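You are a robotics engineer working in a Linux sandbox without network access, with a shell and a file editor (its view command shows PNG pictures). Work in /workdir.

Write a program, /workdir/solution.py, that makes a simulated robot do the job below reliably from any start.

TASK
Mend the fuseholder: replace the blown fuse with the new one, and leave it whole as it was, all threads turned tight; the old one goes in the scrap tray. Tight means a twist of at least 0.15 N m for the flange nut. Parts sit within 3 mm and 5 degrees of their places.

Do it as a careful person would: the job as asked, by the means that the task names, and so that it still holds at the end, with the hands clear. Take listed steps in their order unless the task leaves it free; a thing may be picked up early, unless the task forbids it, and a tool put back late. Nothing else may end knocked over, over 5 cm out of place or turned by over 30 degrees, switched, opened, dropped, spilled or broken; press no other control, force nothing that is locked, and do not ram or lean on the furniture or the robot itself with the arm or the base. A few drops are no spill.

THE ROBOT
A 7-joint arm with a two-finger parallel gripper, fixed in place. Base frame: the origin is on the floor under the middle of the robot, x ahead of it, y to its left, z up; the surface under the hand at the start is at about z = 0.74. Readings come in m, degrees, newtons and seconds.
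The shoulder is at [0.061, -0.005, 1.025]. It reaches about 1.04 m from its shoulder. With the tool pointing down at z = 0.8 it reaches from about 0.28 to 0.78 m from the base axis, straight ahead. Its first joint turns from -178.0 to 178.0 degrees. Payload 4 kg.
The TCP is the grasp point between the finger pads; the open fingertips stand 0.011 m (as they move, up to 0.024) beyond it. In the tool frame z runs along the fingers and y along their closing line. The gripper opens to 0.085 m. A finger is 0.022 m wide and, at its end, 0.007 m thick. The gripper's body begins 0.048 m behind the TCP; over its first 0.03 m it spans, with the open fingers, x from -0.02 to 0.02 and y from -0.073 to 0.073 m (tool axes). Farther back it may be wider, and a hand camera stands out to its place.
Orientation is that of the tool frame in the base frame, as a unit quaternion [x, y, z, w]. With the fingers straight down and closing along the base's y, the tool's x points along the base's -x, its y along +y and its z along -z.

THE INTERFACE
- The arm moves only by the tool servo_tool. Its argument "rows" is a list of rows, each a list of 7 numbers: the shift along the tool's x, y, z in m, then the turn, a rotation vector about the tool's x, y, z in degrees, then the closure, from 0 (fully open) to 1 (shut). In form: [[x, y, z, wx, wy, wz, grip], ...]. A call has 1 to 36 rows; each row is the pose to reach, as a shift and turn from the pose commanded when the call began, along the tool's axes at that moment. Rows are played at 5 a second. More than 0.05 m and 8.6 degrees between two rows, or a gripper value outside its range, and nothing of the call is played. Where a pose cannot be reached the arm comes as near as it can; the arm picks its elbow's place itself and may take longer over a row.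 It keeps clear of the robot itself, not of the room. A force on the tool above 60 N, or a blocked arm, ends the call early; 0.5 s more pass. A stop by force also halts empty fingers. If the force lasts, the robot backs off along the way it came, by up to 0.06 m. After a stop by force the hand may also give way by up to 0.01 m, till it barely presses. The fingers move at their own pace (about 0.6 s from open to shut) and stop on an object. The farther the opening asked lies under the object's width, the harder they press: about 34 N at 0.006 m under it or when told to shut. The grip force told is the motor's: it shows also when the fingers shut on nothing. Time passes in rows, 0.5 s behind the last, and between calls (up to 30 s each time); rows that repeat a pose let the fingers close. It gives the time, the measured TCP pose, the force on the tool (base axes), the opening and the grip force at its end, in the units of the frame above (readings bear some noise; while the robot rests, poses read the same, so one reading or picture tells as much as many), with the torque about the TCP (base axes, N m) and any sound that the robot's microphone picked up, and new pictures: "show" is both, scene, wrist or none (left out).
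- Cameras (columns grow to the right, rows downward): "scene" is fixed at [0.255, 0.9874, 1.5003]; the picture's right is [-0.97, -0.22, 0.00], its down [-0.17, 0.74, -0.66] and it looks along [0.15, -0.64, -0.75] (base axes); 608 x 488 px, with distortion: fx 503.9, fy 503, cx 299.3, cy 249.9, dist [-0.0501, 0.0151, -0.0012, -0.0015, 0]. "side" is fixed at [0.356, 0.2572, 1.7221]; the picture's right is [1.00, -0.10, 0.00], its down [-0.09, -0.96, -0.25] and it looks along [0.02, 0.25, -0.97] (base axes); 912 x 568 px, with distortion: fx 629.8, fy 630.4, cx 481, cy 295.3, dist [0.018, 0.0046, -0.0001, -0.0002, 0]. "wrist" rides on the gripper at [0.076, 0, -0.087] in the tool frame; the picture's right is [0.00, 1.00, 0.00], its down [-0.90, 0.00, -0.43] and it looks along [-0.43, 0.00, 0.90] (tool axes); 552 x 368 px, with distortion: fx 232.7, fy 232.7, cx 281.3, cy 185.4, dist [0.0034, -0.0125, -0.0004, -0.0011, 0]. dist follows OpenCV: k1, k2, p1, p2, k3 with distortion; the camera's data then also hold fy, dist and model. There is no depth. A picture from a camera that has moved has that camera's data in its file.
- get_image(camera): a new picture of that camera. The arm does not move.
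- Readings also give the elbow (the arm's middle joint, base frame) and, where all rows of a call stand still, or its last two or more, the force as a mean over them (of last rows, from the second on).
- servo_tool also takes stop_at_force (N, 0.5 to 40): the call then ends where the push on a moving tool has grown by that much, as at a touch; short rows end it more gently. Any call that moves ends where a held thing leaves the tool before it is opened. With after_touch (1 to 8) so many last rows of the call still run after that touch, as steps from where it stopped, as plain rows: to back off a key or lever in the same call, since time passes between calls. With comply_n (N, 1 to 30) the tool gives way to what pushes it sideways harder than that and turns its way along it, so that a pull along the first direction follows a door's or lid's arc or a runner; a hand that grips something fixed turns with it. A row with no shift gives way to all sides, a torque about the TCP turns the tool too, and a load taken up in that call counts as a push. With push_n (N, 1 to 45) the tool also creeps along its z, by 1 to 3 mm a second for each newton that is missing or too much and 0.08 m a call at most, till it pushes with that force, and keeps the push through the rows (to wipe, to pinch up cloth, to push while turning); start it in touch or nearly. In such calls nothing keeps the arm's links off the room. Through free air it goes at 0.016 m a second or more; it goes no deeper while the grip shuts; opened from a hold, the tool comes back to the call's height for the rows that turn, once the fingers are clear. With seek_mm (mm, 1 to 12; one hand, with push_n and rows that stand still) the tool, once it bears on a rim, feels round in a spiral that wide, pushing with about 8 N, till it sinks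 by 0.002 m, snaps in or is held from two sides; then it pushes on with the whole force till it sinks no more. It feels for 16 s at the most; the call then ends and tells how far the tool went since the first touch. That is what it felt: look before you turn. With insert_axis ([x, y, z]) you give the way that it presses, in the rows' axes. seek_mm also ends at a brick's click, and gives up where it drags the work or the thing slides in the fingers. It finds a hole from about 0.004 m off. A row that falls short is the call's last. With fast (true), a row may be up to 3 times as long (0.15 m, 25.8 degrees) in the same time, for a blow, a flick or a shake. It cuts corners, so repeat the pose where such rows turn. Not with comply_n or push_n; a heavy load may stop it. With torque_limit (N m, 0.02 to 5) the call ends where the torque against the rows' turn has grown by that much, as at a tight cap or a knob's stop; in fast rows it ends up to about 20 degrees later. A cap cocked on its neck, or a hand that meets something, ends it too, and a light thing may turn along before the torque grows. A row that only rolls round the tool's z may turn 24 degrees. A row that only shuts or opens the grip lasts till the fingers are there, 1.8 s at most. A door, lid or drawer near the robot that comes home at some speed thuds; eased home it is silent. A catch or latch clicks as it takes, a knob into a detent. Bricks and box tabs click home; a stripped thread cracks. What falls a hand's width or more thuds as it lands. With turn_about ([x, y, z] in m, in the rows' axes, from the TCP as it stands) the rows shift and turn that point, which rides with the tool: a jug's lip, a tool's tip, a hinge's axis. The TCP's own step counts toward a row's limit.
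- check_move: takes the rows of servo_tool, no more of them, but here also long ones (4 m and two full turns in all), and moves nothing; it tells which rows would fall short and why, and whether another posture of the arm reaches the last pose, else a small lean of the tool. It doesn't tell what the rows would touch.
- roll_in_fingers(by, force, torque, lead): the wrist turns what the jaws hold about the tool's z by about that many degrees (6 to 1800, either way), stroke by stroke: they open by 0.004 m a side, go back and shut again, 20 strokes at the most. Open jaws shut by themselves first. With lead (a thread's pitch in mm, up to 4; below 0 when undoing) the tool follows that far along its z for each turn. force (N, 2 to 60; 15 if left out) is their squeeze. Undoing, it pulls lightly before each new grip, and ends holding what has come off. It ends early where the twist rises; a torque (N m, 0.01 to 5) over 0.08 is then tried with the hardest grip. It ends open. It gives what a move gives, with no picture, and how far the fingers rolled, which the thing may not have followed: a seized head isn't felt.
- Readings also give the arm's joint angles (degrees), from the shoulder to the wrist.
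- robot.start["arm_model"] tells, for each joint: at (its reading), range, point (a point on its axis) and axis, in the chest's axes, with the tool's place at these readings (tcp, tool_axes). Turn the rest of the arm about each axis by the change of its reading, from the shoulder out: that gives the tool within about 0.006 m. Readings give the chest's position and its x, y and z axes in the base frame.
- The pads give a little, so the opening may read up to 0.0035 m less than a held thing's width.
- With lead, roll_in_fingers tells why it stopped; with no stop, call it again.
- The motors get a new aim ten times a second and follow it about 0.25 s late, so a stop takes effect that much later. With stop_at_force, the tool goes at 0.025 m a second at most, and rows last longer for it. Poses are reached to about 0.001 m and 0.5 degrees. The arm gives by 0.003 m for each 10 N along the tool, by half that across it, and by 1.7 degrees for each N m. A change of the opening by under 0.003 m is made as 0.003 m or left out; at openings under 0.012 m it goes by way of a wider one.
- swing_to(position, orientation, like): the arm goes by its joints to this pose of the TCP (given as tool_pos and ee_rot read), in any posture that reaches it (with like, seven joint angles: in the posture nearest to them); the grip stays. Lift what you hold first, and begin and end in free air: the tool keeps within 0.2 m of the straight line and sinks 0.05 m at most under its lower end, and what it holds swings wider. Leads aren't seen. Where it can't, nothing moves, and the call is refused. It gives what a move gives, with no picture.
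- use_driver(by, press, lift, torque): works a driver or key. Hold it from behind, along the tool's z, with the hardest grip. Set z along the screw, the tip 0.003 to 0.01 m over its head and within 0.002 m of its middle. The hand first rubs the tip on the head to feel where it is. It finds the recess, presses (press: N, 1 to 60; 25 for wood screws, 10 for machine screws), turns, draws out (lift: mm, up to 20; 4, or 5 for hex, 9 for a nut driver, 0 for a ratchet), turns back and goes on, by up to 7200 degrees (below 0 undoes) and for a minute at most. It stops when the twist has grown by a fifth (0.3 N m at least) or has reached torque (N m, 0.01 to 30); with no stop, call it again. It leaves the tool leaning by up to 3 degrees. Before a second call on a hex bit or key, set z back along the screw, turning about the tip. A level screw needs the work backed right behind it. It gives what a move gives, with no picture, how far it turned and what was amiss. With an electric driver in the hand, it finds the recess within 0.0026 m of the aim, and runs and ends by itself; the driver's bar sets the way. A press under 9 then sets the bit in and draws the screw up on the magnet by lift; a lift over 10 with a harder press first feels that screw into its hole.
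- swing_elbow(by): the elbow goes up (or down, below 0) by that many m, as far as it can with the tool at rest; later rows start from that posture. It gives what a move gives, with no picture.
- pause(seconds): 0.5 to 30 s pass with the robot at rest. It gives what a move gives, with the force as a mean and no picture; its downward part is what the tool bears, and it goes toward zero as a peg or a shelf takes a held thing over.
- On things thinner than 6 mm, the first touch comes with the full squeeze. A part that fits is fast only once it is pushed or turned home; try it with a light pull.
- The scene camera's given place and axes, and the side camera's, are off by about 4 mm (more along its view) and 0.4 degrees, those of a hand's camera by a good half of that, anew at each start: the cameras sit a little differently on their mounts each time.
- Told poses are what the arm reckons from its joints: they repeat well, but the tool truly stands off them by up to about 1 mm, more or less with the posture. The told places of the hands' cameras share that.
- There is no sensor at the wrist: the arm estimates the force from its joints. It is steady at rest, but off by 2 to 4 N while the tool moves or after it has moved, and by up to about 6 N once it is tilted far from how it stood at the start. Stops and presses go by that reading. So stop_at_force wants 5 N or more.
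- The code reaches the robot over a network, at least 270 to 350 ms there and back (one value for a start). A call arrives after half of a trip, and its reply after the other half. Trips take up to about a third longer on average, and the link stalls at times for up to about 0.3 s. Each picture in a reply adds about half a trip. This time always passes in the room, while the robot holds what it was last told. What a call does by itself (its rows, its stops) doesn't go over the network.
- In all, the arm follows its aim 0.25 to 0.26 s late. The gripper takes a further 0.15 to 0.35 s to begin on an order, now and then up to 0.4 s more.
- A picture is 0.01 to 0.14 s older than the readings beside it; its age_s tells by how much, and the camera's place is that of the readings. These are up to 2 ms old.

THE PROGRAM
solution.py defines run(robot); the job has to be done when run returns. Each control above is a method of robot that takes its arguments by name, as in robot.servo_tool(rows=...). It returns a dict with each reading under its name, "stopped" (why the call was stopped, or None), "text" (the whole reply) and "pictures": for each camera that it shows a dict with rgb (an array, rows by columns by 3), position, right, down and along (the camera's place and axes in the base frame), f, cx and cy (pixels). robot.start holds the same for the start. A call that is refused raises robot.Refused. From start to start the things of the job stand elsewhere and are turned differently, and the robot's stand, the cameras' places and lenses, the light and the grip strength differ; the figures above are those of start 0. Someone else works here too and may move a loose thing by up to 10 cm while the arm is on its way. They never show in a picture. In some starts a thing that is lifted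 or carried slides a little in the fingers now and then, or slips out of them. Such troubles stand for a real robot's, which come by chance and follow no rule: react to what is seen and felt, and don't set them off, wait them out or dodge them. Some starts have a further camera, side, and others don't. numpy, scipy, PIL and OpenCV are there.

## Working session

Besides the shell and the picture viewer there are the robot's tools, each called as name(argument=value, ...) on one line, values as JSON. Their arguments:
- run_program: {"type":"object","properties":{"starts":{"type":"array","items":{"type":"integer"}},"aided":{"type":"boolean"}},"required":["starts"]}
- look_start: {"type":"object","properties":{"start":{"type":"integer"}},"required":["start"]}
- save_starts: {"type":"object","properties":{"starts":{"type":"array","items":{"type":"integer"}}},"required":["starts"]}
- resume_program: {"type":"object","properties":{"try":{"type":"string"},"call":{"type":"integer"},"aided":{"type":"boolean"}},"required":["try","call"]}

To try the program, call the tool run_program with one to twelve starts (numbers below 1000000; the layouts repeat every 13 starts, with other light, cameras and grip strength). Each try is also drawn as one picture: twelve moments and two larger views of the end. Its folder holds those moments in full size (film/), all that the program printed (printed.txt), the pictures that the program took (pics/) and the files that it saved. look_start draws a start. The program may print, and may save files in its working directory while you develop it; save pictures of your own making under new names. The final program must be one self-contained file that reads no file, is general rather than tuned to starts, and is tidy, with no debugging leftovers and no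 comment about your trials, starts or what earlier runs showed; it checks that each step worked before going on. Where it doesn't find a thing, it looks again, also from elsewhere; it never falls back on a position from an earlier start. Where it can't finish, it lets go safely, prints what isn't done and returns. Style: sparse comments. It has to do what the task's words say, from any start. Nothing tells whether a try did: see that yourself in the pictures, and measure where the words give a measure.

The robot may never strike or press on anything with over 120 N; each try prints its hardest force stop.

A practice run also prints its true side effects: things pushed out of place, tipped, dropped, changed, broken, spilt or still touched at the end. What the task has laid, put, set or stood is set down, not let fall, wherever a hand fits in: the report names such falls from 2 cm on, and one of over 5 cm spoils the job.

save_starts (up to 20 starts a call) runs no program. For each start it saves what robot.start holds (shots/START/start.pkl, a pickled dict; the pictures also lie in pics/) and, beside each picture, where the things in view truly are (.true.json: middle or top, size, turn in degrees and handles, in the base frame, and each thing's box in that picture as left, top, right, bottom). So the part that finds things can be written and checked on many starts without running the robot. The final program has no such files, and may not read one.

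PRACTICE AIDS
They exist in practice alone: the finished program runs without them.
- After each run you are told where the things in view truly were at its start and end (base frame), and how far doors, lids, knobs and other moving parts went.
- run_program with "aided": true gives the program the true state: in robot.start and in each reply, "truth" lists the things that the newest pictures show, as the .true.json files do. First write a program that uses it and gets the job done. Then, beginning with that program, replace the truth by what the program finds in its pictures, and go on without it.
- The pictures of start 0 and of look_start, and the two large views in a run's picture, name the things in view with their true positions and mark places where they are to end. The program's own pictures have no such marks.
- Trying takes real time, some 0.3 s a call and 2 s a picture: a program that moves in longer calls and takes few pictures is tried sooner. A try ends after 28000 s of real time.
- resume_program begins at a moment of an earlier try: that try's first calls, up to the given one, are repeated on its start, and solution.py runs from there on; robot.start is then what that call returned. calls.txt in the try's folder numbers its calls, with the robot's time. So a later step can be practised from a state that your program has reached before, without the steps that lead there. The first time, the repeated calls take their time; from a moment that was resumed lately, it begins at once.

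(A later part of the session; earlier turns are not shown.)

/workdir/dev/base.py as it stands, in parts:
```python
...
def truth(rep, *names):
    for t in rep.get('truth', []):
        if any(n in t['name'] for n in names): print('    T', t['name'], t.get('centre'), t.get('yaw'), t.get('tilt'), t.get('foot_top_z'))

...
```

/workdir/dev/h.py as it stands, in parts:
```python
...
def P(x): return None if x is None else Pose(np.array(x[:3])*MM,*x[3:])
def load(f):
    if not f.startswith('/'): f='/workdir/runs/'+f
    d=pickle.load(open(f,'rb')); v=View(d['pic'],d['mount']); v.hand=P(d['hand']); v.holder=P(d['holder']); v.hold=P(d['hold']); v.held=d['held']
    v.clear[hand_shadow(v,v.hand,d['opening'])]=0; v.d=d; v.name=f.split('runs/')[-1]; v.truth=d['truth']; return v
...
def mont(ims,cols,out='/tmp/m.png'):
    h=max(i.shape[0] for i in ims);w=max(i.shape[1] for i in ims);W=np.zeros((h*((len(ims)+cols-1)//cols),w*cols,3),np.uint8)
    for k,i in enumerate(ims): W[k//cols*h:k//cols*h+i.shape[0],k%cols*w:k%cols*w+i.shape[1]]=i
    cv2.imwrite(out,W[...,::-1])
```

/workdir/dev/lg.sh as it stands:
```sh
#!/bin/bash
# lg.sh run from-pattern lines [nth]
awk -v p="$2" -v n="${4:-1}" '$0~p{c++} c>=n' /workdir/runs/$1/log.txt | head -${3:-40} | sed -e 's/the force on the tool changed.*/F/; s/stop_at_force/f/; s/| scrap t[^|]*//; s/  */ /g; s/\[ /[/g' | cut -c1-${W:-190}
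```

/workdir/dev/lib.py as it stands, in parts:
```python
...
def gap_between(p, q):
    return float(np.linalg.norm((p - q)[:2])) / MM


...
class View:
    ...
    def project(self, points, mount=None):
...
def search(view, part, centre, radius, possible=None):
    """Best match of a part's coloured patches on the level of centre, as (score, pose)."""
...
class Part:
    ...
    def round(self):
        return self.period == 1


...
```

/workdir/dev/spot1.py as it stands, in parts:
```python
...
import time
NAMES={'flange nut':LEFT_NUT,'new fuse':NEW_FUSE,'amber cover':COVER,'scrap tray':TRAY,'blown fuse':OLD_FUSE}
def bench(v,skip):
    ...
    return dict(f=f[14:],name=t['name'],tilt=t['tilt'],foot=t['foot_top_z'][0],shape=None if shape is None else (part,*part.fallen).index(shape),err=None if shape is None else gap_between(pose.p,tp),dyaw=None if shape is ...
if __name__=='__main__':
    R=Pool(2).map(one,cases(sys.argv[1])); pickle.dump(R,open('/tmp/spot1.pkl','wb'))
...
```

```bash
cd /workdir && cat > dev/elbow.py <<'E'
import sys,glob,re
for f in sorted(glob.glob('/workdir/runs/%s/log.txt'%sys.argv[1])):
    out=[];last=None
    for l in open(f):
        m=re.search(r'> (take_|scrap|fit_|start_|tighten|put_)',l)
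        if m: out.append('|'+m.group(1)[:3])
        m=re.search(r' el (\S+)',l)
        if m and (last is None or abs(float(m.group(1))-last)>.025): last=float(m.group(1)); out.append('%d'%(last*100-100))
    print(f.split('/')[-2][-3:],' '.join(out)[:330])
E
python dev/elbow.py '027*'; python dev/elbow.py '028_start122'; dev/lg.sh 028_start122 "> take_nut_off" 200 | grep "#" | sed -e 's/err.*op/op/' | head -48 | cut -c1-110
```

```text
102 43 38 33 |tak 36 |tak 33 28 33 28 33 28 33 28 33 28 33 28 33 28 34 |tak 31 22 31 22 32 22 32 22 31 23 32 23 31 23 31 |scr 28 24 |fit 34 26 |sta 32 29 24 32 |tig |sta 40 33 |tig 30 33 |put 38 33 36
103 43 36 25 19 |tak 28 22 19 |tak 30 |tak 18 14 18 14 18 14 18 14 18 14 18 14 18 14 30 |scr 24 18 23 20 23 |fit 34 31 17 |sta 29 18 |tig |sta 34 31 17 |tig |put 29 25 30 27 19
104 42 33 29 33 30 |tak 34 30 |tak 27 32 |tak 29 24 29 24 29 24 29 24 29 23 29 24 29 24 31 |scr 28 25 |fit 18 14 26 |sta 31 25 28 |tig |sta 36 29 26 |tig 29 26 21 28 25 20 28 25 20 28 25 22 27 24 19 27 |put 33 25 22 28 33 29 26 29
105 43 39 32 28 24 |tak 30 25 |tak 19 24 19 24 20 24 19 24 20 25 20 24 20 27 |tak 23 19 25 19 25 19 25 19 25 19 25 19 25 19 28 |scr 22 19 |fit 14 12 22 |sta 30 27 21 25 |tig |sta 35 32 25 |tig 22 18 24 20 24 21 17 23 19 24 21 18 23 |put 31 25 22 28 32 35 32 24
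106 43 36 26 23 19 |tak 29 22 |tak 19 29 |tak 20 15 19 15 19 15 19 15 19 15 19 15 29 |scr 22 19 |fit 27 23 18 |sta 29 19 |tig 15 19 15 20 17 20 |sta 32 19 15 |tig 19 |put 30 27 19
107 40 35 32 29 |tak 33 29 |tak 24 28 24 28 24 29 24 28 24 29 24 28 24 31 |tak 27 18 27 18 27 18 27 18 27 18 27 19 27 19 23 |scr 20 23 20 15 19 |fit 35 22 |sta 28 |sta 35 29 21 27 |tig |sta 34 31 28 |tig 25 28 25 28 25 28 25 22 28 24 27 |put 33 27 30
108 42 37 27 24 20 |tak 29 23 20 |tak 28 |tak 20 15 20 15 20 15 20 15 20 15 20 15 20 15 30 |scr 25 18 24 21 24 |fit 13 10 17 |sta 26 17 |tig 20 |sta 35 19 |tig 15 19 |put 30 19
109 43 36 30 36 33 |tak 36 33 |tak 37 |tak 34 29 33 29 33 29 33 29 33 29 33 29 33 29 38 |scr 32 35 |fit 26 23 31 |sta 35 30 |tig 33 |sta 41 38 32 |tig |put 38 35 32 35
110 43 37 33 29 |tak 32 29 |tak 21 30 21 30 21 31 21 31 21 31 21 31 22 29 |tak 25 29 21 30 21 30 21 30 21 30 21 30 21 30 21 31 |scr 26 23 |fit 28 24 |sta 31 23 31 |tig |sta 40 31 |tig |put 38 35 32 36
111 41 35 31 27 |tak 32 28 |tak 20 27 20 27 20 28 20 27 20 27 20 27 21 27 |tak 24 28 21 28 21 28 21 28 21 28 21 28 21 28 21 28 |scr 25 22 |fit 13 10 23 |sta 29 22 28 |tig |sta 36 |sta 33 29 |tig 26 29 25 29 25 28 25 22 28 24 28 |put 34 28 31
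112 35 42 34 28 35 31 |tak 34 28 31 |tak 28 15 29 17 29 17 29 17 29 17 29 18 29 18 28 31 |tak 26 18 29 17 29 17 29 17 29 18 29 18 29 18 29 33 |scr 30 27 |fit 35 31 28 |sta 31 28 15 |tig 20 26 21 18 13 27 24 21 17 13 27 24 21 17 12 26 23 20 15 12 26 23 19 15 12 25 22 |sta 28 25 12 |tig 15 25 21 18 13 27 24 21 17 13 26 20 17 12 26 23 
114 43 35 27 24 19 |tak 28 24 19 |tak 15 25 |tak 18 27 |scr 20 17 |fit |sta 27 17 |tig |sta 31 19 |tig 15 19 14 19 15 19 15 19 15 19 |put 29 19
122 34 41 36 25 20 |tak 23 27 20 |tak 12 19 11 20 12 19 12 20 12 20 12 19 11 13 |tak 26 12 26 12 26 12 26 12 27 12 27 12 27 12 17 |scr 13 |scr 11 13 |fit 18 |fit |fit |fit 21 25
 67.3 #33 1 [] at [0.2 -0.1 85.1 0.3 -0.1 0.1] op 15.8 gf 0.1 el 1.20 
 69.5 #34 7 [] at [-35.6 2.6 71.3 -29.9 0.3 -0.2] op 15.8 gf 0.1 el 1.21 
 71.3 #35 5 ['f'] at [-35.5 2.3 53.7 -29.9 0.3 -0.2] op 15.8 gf 0.1 el 1.20 
 83.1 #36 30 [] at [-35.4 2.7 53.6 -30.3 0.1 -0.1] op 15.8 gf 0.0 el 1.19 
 94.9 #37 30 [] at [-35.7 2.6 54.7 -30.1 0.1 0.1] op 15.8 gf 0.0 el 1.20 
 106.6 #38 30 [] at [-35.7 2.7 54.6 -30. -0.1 -0.1] op 15.8 gf 0.0 el 1.19 
 118.4 #39 30 [] at [-35.5 2.8 55. -30.4 0.3 0. ] op 15.8 gf 0.0 el 1.19 
 130.4 #40 30 [] at [-35.7 3.1 55.6 -30.1 -0.1 0.1] op 15.8 gf 0.0 el 1.20 
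 142.0 #41 30 [] at [-35.8 3. 55.6 -30.1 0. 0. ] op 15.8 gf 0.0 el 1.19 
 153.6 #42 30 [] at [-35.8 2.4 56.2 -30.1 0.3 0. ] op 15.8 gf 0.0 el 1.20 
 165.1 #43 30 [] at [-36. 2.7 56.4 -30.3 -0.1 -0.1] op 15.8 gf 0.0 el 1.20 
 177.2 #44 30 [] at [-35.4 2.6 56.7 -30.1 0.5 -0.1] op 15.8 gf 0.1 el 1.19 
 189.4 #45 30 [] at [-35.7 2.8 57.4 -30. -0.1 -0.1] op 15.8 gf 0.1 el 1.20 
 192.2 #46 4 [] at [-35.6 -2.9 57.4 30.1 0.4 0. ] op 9.9 gf 39.7 el 1.12 
 193.1 #47 1 [] at [-35.6 -2.9 57.4 29.9 0.5 -0. ] op 9.9 gf 39.9 el 1.12 
 194.1 #48 1 [] at [-35.6 -2.9 57.4 29.9 0.4 0. ] op 9.9 gf 39.3 el 1.12 
 196.5 #49 4 [] at [-36. 2.5 56.8 -30.3 -0.1 -0.2] op 15.8 gf 0.1 el 1.19 
 199.1 #50 4 [] at [-35.8 -3. 57.4 30. 0.1 0.1] op 9.9 gf 40.1 el 1.11 
 200.0 #51 1 [] at [-35.8 -2.9 57.5 29.9 0.2 0.1] op 9.9 gf 39.7 el 1.11 
 201.0 #52 1 [] at [-35.8 -3. 57.5 29.7 0.1 0.2] op 9.9 gf 39.6 el 1.11 
 203.4 #53 4 [] at [-35.8 3. 57.5 -30.1 -0.2 0. ] op 15.8 gf 0.0 el 1.20 
 205.8 #54 4 [] at [-36. -3.1 57.7 30.1 0.1 0.2] op 9.9 gf 39.6 el 1.12 
 206.7 #55 1 [] at [-35.9 -3. 57.8 29.7 0.2 0.1] op 9.9 gf 40.1 el 1.12 
 207.7 #56 1 [] at [-36. -3. 57.7 29.7 0.2 0.1] op 9.9 gf 39.4 el 1.12 
 210.1 #57 4 [] at [-35.6 2.3 57.3 -30.1 0. 0. ] op 15.8 gf 0.1 el 1.19 
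 212.5 #58 4 [] at [-35.5 -2.9 57.3 30.2 -0.1 0.1] op 9.9 gf 40.2 el 1.13 
 213.4 #59 1 [] at [-35.5 -2.9 57.4 29.9 -0.1 0.1] op 9.9 gf 40.2 el 1.13 
 214.4 #60 1 [] at [-35.5 -2.9 57.4 29.9 0.1 0.1] op 9.9 gf 39.5 el 1.13 
 216.8 #61 4 [] at [-35.8 2.9 57.2 -30.1 -0.1 -0.1] op 15.8 gf 0.1 el 1.20 
 219.1 #62 4 [] at [-35.7 -2.9 57.6 30.2 0.2 0.1] op 9.9 gf 40.0 el 1.12 
 220.1 #63 1 [] at [-35.6 -2.9 57.6 29.9 0.2 0.1] op 9.9 gf 39.9 el 1.12 
 221.1 #64 1 [] at [-35.7 -2.9 57.6 29.9 0.2 0.3] op 9.9 gf 39.6 el 1.12 
 223.4 #65 4 [] at [-35. 2.4 56.9 -30.4 0. 0. ] op 15.8 gf 0.0 el 1.20 
 225.8 #66 4 [] at [-35.2 -2.5 57.2 29.7 0. 0. ] op 9.9 gf 39.8 el 1.12 
 226.8 #67 1 [] at [-35.2 -2.4 57.2 29.6 0.1 -0.1] op 9.9 gf 40.2 el 1.12 
 227.8 #68 1 [] at [-35.2 -2.5 57.2 29.6 0.1 -0.1] op 9.9 gf 40.4 el 1.12 
 229.9 #69 4 [] at [-35.6 3.3 57.2 -30.3 0.1 0.1] op 15.8 gf 0.1 el 1.19 
 232.3 #70 4 [] at [-35.6 -2.6 57.6 30.1 0.2 0.1] op 9.9 gf 39.7 el 1.11 
 233.3 #71 1 [] at [-35.1 -2.8 62.6 29.9 0.3 0.2] op 9.9 gf 40.0 el 1.12 
 234.7 #72 3 [] at [-35.5 -3. 70.9 29.9 0.2 0.3] op 9.9 gf 39.5 el 1.12 
 237.5 #73 10 [] at [-146.3 -139.9 28. -0. 0.2 -0.2] op 9.9 gf 40.1 el 1.14 
 239.7 #74 8 ['f'] at [-145.2 -139.7 13.3 -0. 0.2 -0.2] opped in row 7: F; the commanded pose now lies on the 
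 241.1 #75 3 ['f'] at [-145.2 -139.7 13.3 -0.2 0.2 -0. ] opped in row 3: F; the commanded pose now lies on the
 242.4 #76 1 [] at [-145.2 -139.7 13.3 -0.2 0.2 -0. ] op 23.1 gf 0.0 el 1.13 
 244.2 #77 5 [] at [-145.8 -140. 58.5 -0.2 0.2 -0. ] op 23.1 gf 0.1 el 1.16 
 245.4 #78 1 [] at [-145.8 -140.1 58.1 -0.2 0.2 -0. ] op 15.8 gf 0.1 el 1.16 
 248.6 #79 12 [] at [34.5 -2.5 72.6 -30. 0. 0. ] op 15.8 gf 0.1 el 1.15 
 250.4 #80 5 ['f'] at [35. -2.1 53.9 -29.9 -0.1 0.1] op 15.8 gf 0.1 el 1.14 
```

```bash
cd /workdir && python - <<'E'
import pickle,glob,numpy as np
for f in sorted(glob.glob('shots/*/start.pkl'),key=lambda f:int(f.split('/')[1])):
    s=pickle.load(open(f,'rb')); print(f.split('/')[1],s['joint angles'],np.round(s['tool_pos'],2),np.round(s['elbow'],2),np.round(s['ee_rot'],2))
print([ (a,r) for a,r in zip(s['arm_model']['at'],s['arm_model']['range'])]); print(np.round(s['arm_model']['point'],3))
E
head -12 runs/028_start122/log.txt | cut -c1-200
```

```text
0 [16.2, 27.7, -23.4, 75.0, 10.8, 79.5, 140.9] [0.48 0.25 1.03] [0.25 0.05 1.4 ] [0. 1. 0. 0.]
1 [57.3, 16.1, -0.2, 92.0, 0.0, 71.8, 122.4] [0.28 0.35 1.02] [0.13 0.09 1.43] [0. 1. 0. 0.]
2 [38.5, 26.0, -2.6, 71.0, 1.1, 83.0, 139.0] [0.44 0.32 1.06] [0.21 0.11 1.4 ] [0. 1. 0. 0.]
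3 [16.6, 28.8, -22.0, 79.6, 11.0, 73.7, 140.8] [0.48 0.25 1.  ] [0.25 0.05 1.4 ] [-0.  1.  0.  0.]
4 [93.1, 8.9, -0.4, 90.2, 0.1, 80.9, 86.4] [0.04 0.37 1.08] [0.06 0.06 1.44] [0. 1. 0. 0.]
5 [-36.8, 23.8, -63.3, 88.8, 21.4, 80.7, 151.9] [0.46 0.05 1.05] [ 0.19 -0.11  1.41] [0. 1. 0. 0.]
6 [6.7, 11.4, 36.9, 88.4, -6.9, 82.5, -149.5] [ 0.42 -0.15  1.09] [0.15 0.   1.44] [0. 1. 0. 0.]
7 [82.6, 19.2, -0.1, 77.6, 0.1, 83.2, 97.3] [0.12 0.45 1.08] [0.08 0.14 1.42] [0. 1. 0. 0.]
8 [-21.6, 18.0, -50.8, 101.4, 15.0, 67.8, 146.7] [0.41 0.11 1.  ] [ 0.17 -0.05  1.43] [-0.  1. -0.  0.]
9 [36.4, 24.8, -8.4, 84.4, 3.7, 71.1, 134.9] [0.41 0.32 1.  ] [0.2  0.1  1.41] [-0.  1.  0.  0.]
10 [78.8, 6.6, -0.3, 90.7, 0.0, 82.7, 100.9] [0.13 0.35 1.09] [0.07 0.05 1.44] [0. 1. 0. 0.]
11 [-32.7, 23.6, -66.8, 81.7, 21.6, 88.6, 147.2] [0.45 0.08 1.1 ] [ 0.19 -0.1   1.41] [0. 1. 0. 0.]
12 [67.7, 19.3, -1.3, 87.6, 0.5, 73.1, 111.0] [0.22 0.41 1.02] [0.12 0.13 1.42] [0. 1. 0. 0.]
[(67.7, [-175.0, 175.0]), (19.34, [-126.0, 126.0]), (-1.27, [-175.0, 175.0]), (87.58, [2.0, 145.0]), (0.45, [-175.0, 175.0]), (73.06, [-117.0, 117.0]), (110.96, [-175.0, 175.0])]
[[ 0.06   0.    -0.128]
 [ 0.065 -0.002  0.   ]
 [ 0.097  0.06   0.198]
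 [ 0.118  0.127  0.397]
 [ 0.183  0.315  0.336]
 [ 0.219  0.41   0.306]
 [ 0.219  0.41   0.138]]
   0.0 > survey
   0.0 > sight DRIVER
   0.0 < sight [254.   87.2 -15.   88.    0.    0. ]
   2.9    #3 1 [] at [  94.1 -141.4  301.7   87.9   -0.1    0. ] err [0. 0. 0.] F [0.  0.1 0.2] Mz 0.01 op 85.1 gf 0.0 el 1.34  
   5.9    #4 11 [] at [   0.2 -149.9  225.2   -0.2   -0.2   -0. ] err [ 0.1 -0.2  0.2] F [-0.2  0.4  1.1] Mz 0.01 op 85.1 gf 0.1 el 1.41  
   6.8    #5 1 ['show'] at [   0.2 -150.   225.1   -0.1   -0.1   -0.1] err [-0.  -0.2  0.1] F [-0.6  0.3  0.9] Mz 0.07 op 85.1 gf 0.1 el 1.41  
   6.8   LOOK 1 new fus [-265.6  -23.2  -15. ] y44 t0 | flange  [-23.5   3.4  23. ] y-2 t0 | flange  [37.5  1.2 23. ] y-2 t0 | amber c [ 6.5  2.3 10. ] y-2 t0 | blown f [ 6.5  2.3 19. ] y-2 t0 | scrap
   6.8   fit 1 from [  0.  -0.   0. 360.   0.   0.] to [ -6.2   5.7  -0.6 358.5   0.   -0. ] share 0.82
  10.3    #6 12 [] at [ -0.9 -50.2 144.4 -89.8  -0.1  -0.1] err [-0.2  0.9 -0.6] F [-1.  -0.3  0. ] Mz -0.01 op 85.1 gf 0.0 el 1.36  
  11.2    #7 1 ['show'] at [ -0.5 -50.2 144.8 -89.7   0.1  -0.1] err [-0.2  0.5 -0.2] F [-1.2 -0.1  0. ] Mz 0.02 op 85.1 gf 0.1 el 1.36  
  11.2   LOOK 2 new fus [-273.5  -36.1  -14.4] y46 t0 | flange  [-32.2  -3.2  23.6] y-0 t0 | flange  [28.8 -3.7 23.6] y-0 t0 | amber c [-2.2 -3.4 10.6] y-0 t0 | blown f [-2.2 -3.4 19.6] y-0 t0 | scrap
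  11.2   fit 2 from [  0.   0.   0. 360.   0.  -0.] to [ -2.7  -3.6  -0.5 359.6  -0.   -0. ] share 0.82
```

save_starts(starts=[122,112,125])

```text
shots/122: start.pkl, pics/000_scene.true.json, pics/000_wrist.true.json, pics/000_side.true.json
shots/112: start.pkl, pics/000_scene.true.json, pics/000_wrist.true.json, pics/000_side.true.json
shots/125: start.pkl, pics/000_scene.true.json, pics/000_wrist.true.json, pics/000_side.true.json
```

```bash
cd /workdir && python - <<'E'
import pickle,glob,numpy as np
for n in (112,122,125):
    s=pickle.load(open(f'shots/{n}/start.pkl','rb')); print(n,s['joint angles'],np.round(s['tool_pos'],2),np.round(s['elbow'],2),np.round(s['ee_rot'],2))
E
```

```text
112 [-137.4, -38.7, -84.4, 86.3, -38.8, 96.3, -130.5] [ 0.46 -0.04  1.07] [0.25 0.19 1.35] [-0.  1.  0.  0.]
122 [121.0, -42.3, 79.6, 94.0, 41.7, 93.9, 138.6] [ 0.44 -0.02  1.06] [ 0.21 -0.23  1.34] [0. 1. 0. 0.]
125 [-25.5, 35.4, -53.5, 80.0, 28.4, 78.6, 151.5] [0.54 0.04 1.  ] [ 0.27 -0.11  1.37] [0. 1. 0. 0.]
```

save_starts(starts=[200,201,202,203,204,205,206,207,208,209,210,211,212,213,214,215,216,217,218,219])

```text
shots/200: start.pkl, pics/000_scene.true.json, pics/000_wrist.true.json, pics/000_side.true.json
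shots/201: start.pkl, pics/000_scene.true.json, pics/000_wrist.true.json, pics/000_side.true.json
shots/202: start.pkl, pics/000_scene.true.json, pics/000_wrist.true.json, pics/000_side.true.json
shots/203: start.pkl, pics/000_scene.true.json, pics/000_wrist.true.json, pics/000_side.true.json
shots/204: start.pkl, pics/000_scene.true.json, pics/000_wrist.true.json, pics/000_side.true.json
shots/205: start.pkl, pics/000_scene.true.json, pics/000_wrist.true.json, pics/000_side.true.json
shots/206: start.pkl, pics/000_scene.true.json, pics/000_wrist.true.json, pics/000_side.true.json
shots/207: start.pkl, pics/000_scene.true.json, pics/000_wrist.true.json, pics/000_side.true.json
shots/208: start.pkl, pics/000_scene.true.json, pics/000_wrist.true.json, pics/000_side.true.json
shots/209: start.pkl, pics/000_scene.true.json, pics/000_wrist.true.json, pics/000_side.true.json
shots/210: start.pkl, pics/000_scene.true.json, pics/000_wrist.true.json, pics/000_side.true.json
shots/211: start.pkl, pics/000_scene.true.json, pics/000_wrist.true.json, pics/000_side.true.json
shots/212: start.pkl, pics/000_scene.true.json, pics/000_wrist.true.json, pics/000_side.true.json
shots/213: start.pkl, pics/000_scene.true.json, pics/000_wrist.true.json, pics/000_side.true.json
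shots/214: start.pkl, pics/000_scene.true.json, pics/000_wrist.true.json, pics/000_side.true.json
shots/215: start.pkl, pics/000_scene.true.json, pics/000_wrist.true.json, pics/000_side.true.json
shots/216: start.pkl, pics/000_scene.true.json, pics/000_wrist.true.json, pics/000_side.true.json
shots/217: start.pkl, pics/000_scene.true.json, pics/000_wrist.true.json, pics/000_side.true.json
shots/218: start.pkl, pics/000_scene.true.json, pics/000_wrist.true.json, pics/000_side.true.json
shots/219: start.pkl, pics/000_scene.true.json, pics/000_wrist.true.json, pics/000_side.true.json
```

```bash
cd /workdir && python - <<'E'
import pickle,glob,numpy as np
for n in range(200,220):
    s=pickle.load(open(f'shots/{n}/start.pkl','rb')); print(n,n%13,s['joint angles'],np.round(s['tool_pos'],2),np.round(s['elbow'],2),list(s['pictures']))
print(np.round(s['arm_model']['axis'],2), s['arm_model']['range'])
E
```

```text
200 5 [-5.2, 27.9, 36.3, 77.6, -16.3, 79.7, -138.9] [ 0.5  -0.22  1.03] [ 0.26 -0.03  1.39] ['scene', 'wrist', 'side']
201 6 [-64.2, 17.7, 0.3, 88.4, -0.2, 73.8, -115.7] [ 0.25 -0.39  1.03] [ 0.11 -0.12  1.43] ['scene', 'wrist', 'side']
202 7 [75.0, 18.9, -1.5, 88.4, 0.6, 72.7, 103.3] [0.16 0.42 1.02] [0.1  0.13 1.42] ['scene', 'wrist', 'side']
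203 8 [-31.1, 24.5, -65.8, 87.0, 22.4, 83.0, 144.5] [0.45 0.09 1.06] [ 0.2  -0.1   1.41] ['scene', 'wrist', 'side']
204 9 [77.8, 6.3, -0.3, 89.1, 0.0, 84.5, 101.7] [0.13 0.35 1.1 ] [0.07 0.04 1.44] ['scene', 'wrist', 'side']
205 10 [84.5, 18.7, 5.2, 79.6, -1.7, 81.8, 100.6] [0.13 0.44 1.07] [0.08 0.13 1.42] ['scene', 'wrist', 'side']
206 11 [-52.0, 17.4, 0.5, 93.1, -0.3, 69.5, -127.4] [ 0.32 -0.33  1.01] [ 0.13 -0.1   1.43] ['scene', 'wrist', 'side']
207 12 [45.0, 13.0, -0.4, 84.9, 0.1, 82.1, 134.6] [0.35 0.29 1.08] [0.13 0.06 1.44] ['scene', 'wrist', 'side']
208 0 [-47.7, 37.6, -90.9, 83.6, 37.8, 95.6, 140.9] [0.46 0.01 1.09] [ 0.22 -0.19  1.36] ['scene', 'wrist', 'side']
209 1 [10.9, 15.5, -29.4, 83.2, 7.6, 83.2, 139.7] [0.4  0.22 1.09] [0.17 0.02 1.43] ['scene', 'wrist', 'side']
210 2 [75.3, 18.3, 0.2, 83.0, 0.2, 78.6, 104.8] [0.17 0.43 1.05] [0.1  0.13 1.42] ['scene', 'wrist', 'side']
211 3 [-18.7, 25.3, -52.5, 90.4, 20.7, 74.5, 143.2] [0.46 0.12 1.02] [ 0.22 -0.06  1.41] ['scene', 'wrist', 'side']
212 4 [-47.8, 34.8, -88.1, 81.0, 35.0, 96.2, 144.4] [0.46 0.   1.1 ] [ 0.21 -0.18  1.37] ['scene', 'wrist', 'side']
213 5 [-26.1, 29.9, -52.9, 86.3, 24.2, 75.8, 150.9] [0.51 0.06 1.01] [ 0.24 -0.1   1.39] ['scene', 'wrist', 'side']
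214 6 [-49.7, 14.8, -0.1, 84.0, 0.0, 81.0, -130.4] [ 0.33 -0.32  1.07] [ 0.13 -0.09  1.43] ['scene', 'wrist', 'side']
215 7 [45.0, 16.7, -2.7, 92.7, 0.8, 70.6, 132.1] [0.34 0.31 1.01] [0.15 0.08 1.43] ['scene', 'wrist', 'side']
216 8 [-1.7, 12.7, 25.6, 84.8, -5.4, 83.7, -152.6] [ 0.44 -0.15  1.09] [ 0.15 -0.01  1.44] ['scene', 'wrist', 'side']
217 9 [-32.7, 23.7, -66.7, 82.7, 21.7, 87.5, 146.9] [0.45 0.08 1.09] [ 0.19 -0.1   1.41] ['scene', 'wrist', 'side']
218 10 [60.0, 16.6, -1.1, 85.4, 0.3, 77.9, 118.9] [0.27 0.37 1.05] [0.12 0.1  1.43] ['scene', 'wrist', 'side']
219 11 [6.3, 28.7, 41.2, 79.7, -18.8, 78.5, -144.9] [ 0.52 -0.16  1.02] [0.26 0.02 1.39] ['scene', 'wrist', 'side']
[[ 0.    0.    1.  ]
 [-0.11  0.99  0.  ]
 [-0.48 -0.05 -0.88]
 [ 0.49  0.81 -0.32]
 [-0.8   0.56  0.2 ]
 [ 0.58  0.82 -0.  ]
 [-0.    0.    1.  ]] [[-175.0, 175.0], [-126.0, 126.0], [-175.0, 175.0], [2.0, 145.0], [-175.0, 175.0], [-117.0, 117.0], [-175.0, 175.0]]
```

```bash
cd /workdir
W=170 dev/lg.sh 028_start116 "> turn_over" 14 | grep -v "> \|< "; W=230 dev/lg.sh 028_start116 "> turn_over" 20 | grep LOOK; echo; W=170 dev/lg.sh 028_start119 "> turn_over" 14 | grep -v "> \|< "; W=230 dev/lg.sh 028_start119 "> turn_over" 20 | grep LOOK; grep -h -A2 INJECT runs/028_*/log.txt | grep "INJECT\|TRUTH" | sed -e 's/| scrap t[^|]*//; s/  */ /g' | awk '/INJECT/{n=$3; printf "%s ", $0; next} {k=(n=="left"||n=="right")?"flange":(n=="cover")?"amber":n; m=split($0,a,"|"); for(i=1;i<=m;i++) if(index(a[i],k)) printf "=> %s", a[i]; print ""}' | cut -c1-200
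```

```text
 425.4 #148 17 [] at [-119.7 -140.4 60.5 -0.3 -0. -0.1] err [-0.6 0.1 0.2] F [0.5 0. 1.7] Mz 0.05 op 12.7 gf 39.0 el 1.26 
 429.3 #149 9 [] at [-119.6 -163.7 22.4 -0. 0.2 49.7] err [-0.6 0. -0.3] F [1.5 3. 3. ] Mz 0.11 op 12.7 gf 38.8 el 1.22 
 431.5 #150 7 ['f'] at [-119.1 -163.4 10.4 -0.1 0.1 49.8] err [-0. -0.2 7.7] F [2.1 2. 4. ] Mz 0.05 op 12.7 gf 39.4 el 1.21 stopped in row 7: F; the commanded pose now li
 433.0 #151 3 ['f'] at [-118.9 -163.2 10.4 -0.1 0. 50. ] err [0.2 -0.2 7.7] F [1.5 2. 2.4] Mz -0.06 op 12.7 gf 39.1 el 1.20 stopped in row 3: F; the commanded pose now li
 434.1 #152 1 [] at [-118.8 -163.5 12.4 -0.1 0. 50. ] err [-0.1 -0.3 -0.5] F [1.1 2.6 1.5] Mz -0.04 op 12.7 gf 39.2 el 1.21 
 434.1 LETGO nut [-119.6 -140.3 -7.1 -0. 0.1 50. ]
 435.6 #153 1 [] at [-118.8 -163.2 12.9 -0.1 0.1 50.1] err [0.1 -0.1 0. ] F [1.2 3.1 2.6] Mz -0.1 op 18.7 gf 0.0 el 1.21 
 437.7 #154 6 [] at [-119.3 -186.5 32.4 -0.1 0. 50. ] err [-0.4 0. 0.2] F [1.1 4.1 2.9] Mz -0.35 op 18.7 gf 0.0 el 1.22 
 441.1 #155 8 [] at [-120.7 -140.5 59.1 0.3 -0.3 -0. ] err [-0.8 0.2 0.1] F [-0.1 0.2 0.4] Mz 0.16 op 18.7 gf 0.1 el 1.25 
 442.7 #156 1 [] at [-120.6 -140.6 58.8 0.3 -0.4 0. ] err [-0.8 -0. -0.2] F [-0.1 0.2 0.4] Mz 0.16 op 22.1 gf 0.0 el 1.25 
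 444.3 #157 3 [] at [-125.8 -149. 59.2 0.3 -0.4 0. ] err [-1.2 -0.1 0.2] F [0.9 -1.5 0.3] Mz 0.08 op 22.1 gf 0.1 el 1.25 
 445.4 LOOK 27 

3467.0 #1065 5 [] at [-140.6 -139.8 59.9 0.5 -0. 0.3] err [-0.1 0.4 0.5] F [1.2 -1.2 2.2] Mz 0.07 op 13.5 gf 38.2 el 1.29 
3470.4 #1066 9 [] at [-140.9 -162.3 23.8 0.4 0.2 50.1] err [-0.3 0.6 0.5] F [3.4 -3.3 -0.5] Mz 0.69 op 13.5 gf 37.7 el 1.22 
3472.7 #1067 7 ['f'] at [-140.8 -162.3 10.6 0.3 0.3 50. ] err [-0.3 0.5 7.3] F [1.4 -3.6 2.8] Mz 0.42 op 13.5 gf 37.9 el 1.20 stopped in row 7: F; the commanded pose now 
3474.1 #1068 3 ['f'] at [-140.9 -162.2 10.6 0.4 0.3 50.1] err [-0.2 0.6 7.3] F [1.6 -3.5 0.3] Mz 0.43 op 13.5 gf 37.8 el 1.20 stopped in row 3: F; the commanded pose now 
3475.4 #1069 1 [] at [-140.1 -162.5 13.5 -0. -0.2 50.3] err [0.3 -0.7 0.4] F [1.2 -5.1 -1.2] Mz 0.48 op 13.5 gf 37.9 el 1.20 
3475.4 LETGO nut [-139.8 -139.8 -5.3 -0. -0.2 50.3]
3476.8 #1070 1 [] at [-139.9 -162.2 13.9 -0. -0.2 50.3] err [0.7 -0.7 0.8] F [2.7 -2.7 0.4] Mz 0.33 op 22.5 gf 0.0 el 1.20 
3478.9 #1071 6 [] at [-140.5 -185.5 32.6 0.1 -0.3 50.4] err [-0.2 -0.3 0.2] F [2.3 -2.8 -1.5] Mz 0.29 op 22.5 gf 0.1 el 1.22 
3482.4 #1072 8 [] at [-139.5 -141. 58.3 -0.5 -0.4 0. ] err [-0.3 -1. -0.7] F [1.8 -0.6 1.1] Mz 0.2 op 22.5 gf 0.0 el 1.29 
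3483.5 #1073 1 [] at [-139.8 -140.8 58.6 -0.5 -0.5 0.1] err [-0.4 -0.7 -0.4] F [1.4 -0.3 1.1] Mz 0.2 op 22.5 gf 0.1 el 1.29 
3485.7 #1074 3 [] at [-145.1 -148.2 57.3 -0.5 -0.5 0.1] err [-0.2 -0. -1.7] F [1.5 -0.8 1.9] Mz 0.0 op 22.5 gf 0.1 el 1.30 
3487.5 LOOK 315 new fus [-267.5 -101.7 -14.6] y-58 t0 | flange [-140.1 -139.5 -14.6] y-10 t180 | flange [31.2 0.4 23.4] y0 t0 | amber c [-0.2 -119.2 -14.6] y0 t0 | blown f [0.1 0.3 19.4] y0 t0 
 49.8 INJECT cover [ 0.3 0.5 42.8 0.4 0. 0. ] =>  amber c [ 0. 0.3 11.3] y-0 t0 
 406.9 INJECT right nut [ 60.5 -132.2 27. 12.1 -0. 0.3] =>  flange [-140. -140.8 -14.7] y30 t0 =>  flange [ 47. -66.8 -14.7] y60 t0 
 48.1 INJECT cover [ 49.3 -100. 46. 0.1 0.3 0.3] =>  amber c [ 21.8 -84.3 -14.8] y-4 t90 
 317.9 INJECT left nut [ -79.7 -100.3 27. 8.4 -0.4 -0. ] 
 225.0 INJECT left nut [-125.8 -122.4 28. 3.8 0.1 -0. ] =>  flange [-120.6 -115.6 -14.7] y35 t0 =>  flange [30.9 0.4 23.3] y0 t0 
 435.5 INJECT blown fuse [ 0.2 1.3 41.2 0.2 0.1 -0. ] =>  blown f [-0.2 0.2 19.3] y-1 t0 
 716.2 INJECT right nut [ 58.7 -35.4 46.3 22.4 -0.1 0.1] =>  flange [-31.3 0.1 23.3] y41 t0 =>  flange [ 84.3 -80.7 -17.7] y20 t95 
 45.4 INJECT cover [ 0.1 0.2 25.2 0.1 -0. 0.2] =>  amber c [-0.5 -0.1 10.8] y0 t0 
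 435.4 INJECT blown fuse [214.1 -50.1 46.1 14.9 0.1 -0.1] =>  blown f [189.8 -40.2 -14.2] y16 t17 
 48.8 INJECT cover [ -0.3 -115. 6.7 -0.1 0.1 1.1] =>  amber c [ 3.3 -95.7 -14.6] y0 t0 
 274.1 INJECT left nut [-112. -105.3 27.9 7.6 -0.3 0.5] =>  flange [-61.2 -67.1 -14.6] y1 t180 =>  flange [31.2 0.4 23.4] y0 t0 
 448.5 INJECT blown fuse [ 0.1 0.1 41.9 0.5 0. -0.3] =>  blown f [-0.7 0.5 19.2] y0 t0 
 513.0 INJECT new fuse [-49. -6.9 46.4 9.2 -0.1 0.1] =>  516.0 TRUTH new fus [-80.5 -55.5 0.2] y31 t180 
 431.9 INJECT blown fuse [-0.4 -0.6 34. 0.1 0.1 0.2] =>  blown f [-0.3 -0. 19. ] y0 t0 
 51.1 INJECT cover [ 0. -99.5 27.4 -0.2 0.1 0.2] =>  amber c [ 0.7 -148.4 -14.9] y-0 t180 
 461.2 INJECT blown fuse [ 214.7 -117.4 45.2 -13.7 0.3 0.3] =>  blown f [156.8 -92.1 -17.9] y-15 t20 
 392.0 INJECT right nut [ 140.2 -160.4 -1.4 0.3 0.2 -0.1] =>  flange [-139.2 -141.2 -14.8] y30 t0 =>  flange [ 138. -159.7 -14.8] y33 t0 
 469.2 INJECT new fuse [ 0.2 0.6 40.9 -0.1 0. -0.2] =>  471.4 TRUTH new fus [ 0.2 0.9 19.2] y-1 t0 
 512.5 INJECT left nut [-30.5 -0.1 46. 29.9 0.2 -0.1] =>  flange [ -3.4 -88.9 -18.8] y54 t98 =>  flange [ 139.4 -159.7 -14.8] y31 t0 
 46.5 INJECT cover [ 0.2 -0.2 42.8 0.4 -0. 0.2] =>  amber c [-0.6 0.1 11.4] y-0 t0 
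 405.8 INJECT right nut [ 99.7 -88.6 46.8 11.1 -0.3 0.2] =>  flange [-140.5 -140. -14.6] y30 t0 =>  flange [105.4 -88.8 -17.6] y8 t95 
 415.7 INJECT blown fuse [ 0.3 -1.5 41.2 0.2 0. -0.3] =>  blown f [-0.1 0.2 19.3] y-0 t0 
```

```bash
cd /workdir/dev && cat > side1.py <<'E'
from spot1 import *
from collections import defaultdict
def side_views():
    G=defaultdict(list)
    for f in sorted(glob.glob('/workdir/runs/02[38]_*/v*.pkl')):
        d=pickle.load(open(f,'rb'))
        if d['held'] or d['holder'] is None: continue
        for i,t in enumerate(d['truth'] or []):
            if t['name']=='flange nut' and 60<t['tilt']<150 and gap_between(np.array(t['centre']),P(d['hand']).p)<110: G[f[14:-9],tuple(np.round(t['centre'],3)),t['yaw']].append((f,i))
    return G
if __name__=='__main__':
    ims=[]
    for k,g in side_views().items():
        print(k,len(g),[f[-7:-4] for f,i in g][:12])
        if k[0][:3]=='023' or len(ims)>=40 or sum(k[0]==x for x in globals().setdefault('seen',[]))>1: continue
        seen.append(k[0])
        for f,i in (g+g*8)[:8]:
            v=load(f); t=v.truth[i]; c=v.project(np.array(t['centre'])); r=26
            im=cv2.resize(np.uint8(cv2.getRectSubPix(v.rgb*(.5+.5*v.clear[...,None]),(2*r,2*r),tuple(map(float,c)))),(200,200),interpolation=cv2.INTER_CUBIC)
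            cv2.putText(im,f[-12:-4]+' %d'%t['tilt'],(5,15),0,.45,(255,0,255),1); ims.append(im)
    mont(ims,8)
E
python side1.py | sed 's/np.float64//g' | cut -c1-170 | head -20
```

```text
('023_start108', ((0.438), (0.482), (0.746)), -133.0) 5 ['021', '022', '023', '024', '025']
('023_start111', ((0.324), (0.352), (0.746)), -179.0) 5 ['027', '028', '029', '030', '031']
('028_start117', ((0.437), (0.346), (0.746)), 155.0) 26 ['018', '019', '020', '021', '022', '023', '024', '025', '029', '030', '031', '032']
('028_start117', ((0.434), (0.35), (0.746)), -123.0) 14 ['050', '051', '052', '053', '057', '058', '059', '060', '061', '062', '063', '067']
('028_start124', ((0.405), (0.367), (0.746)), 9.0) 16 ['015', '016', '017', '018', '025', '026', '027', '028', '035', '036', '037', '038']
('028_start125', ((0.496), (-0.036), (0.746)), 98.0) 4 ['007', '008', '009', '010']
('028_start125', ((0.497), (-0.038), (0.746)), 104.0) 4 ['011', '012', '013', '014']
('028_start125', ((0.445), (-0.072), (0.746)), 102.0) 4 ['015', '016', '017', '018']
('028_start125', ((0.444), (-0.071), (0.746)), 102.0) 4 ['019', '020', '021', '022']
('028_start125', ((0.445), (-0.071), (0.746)), 102.0) 4 ['023', '024', '025', '026']
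```

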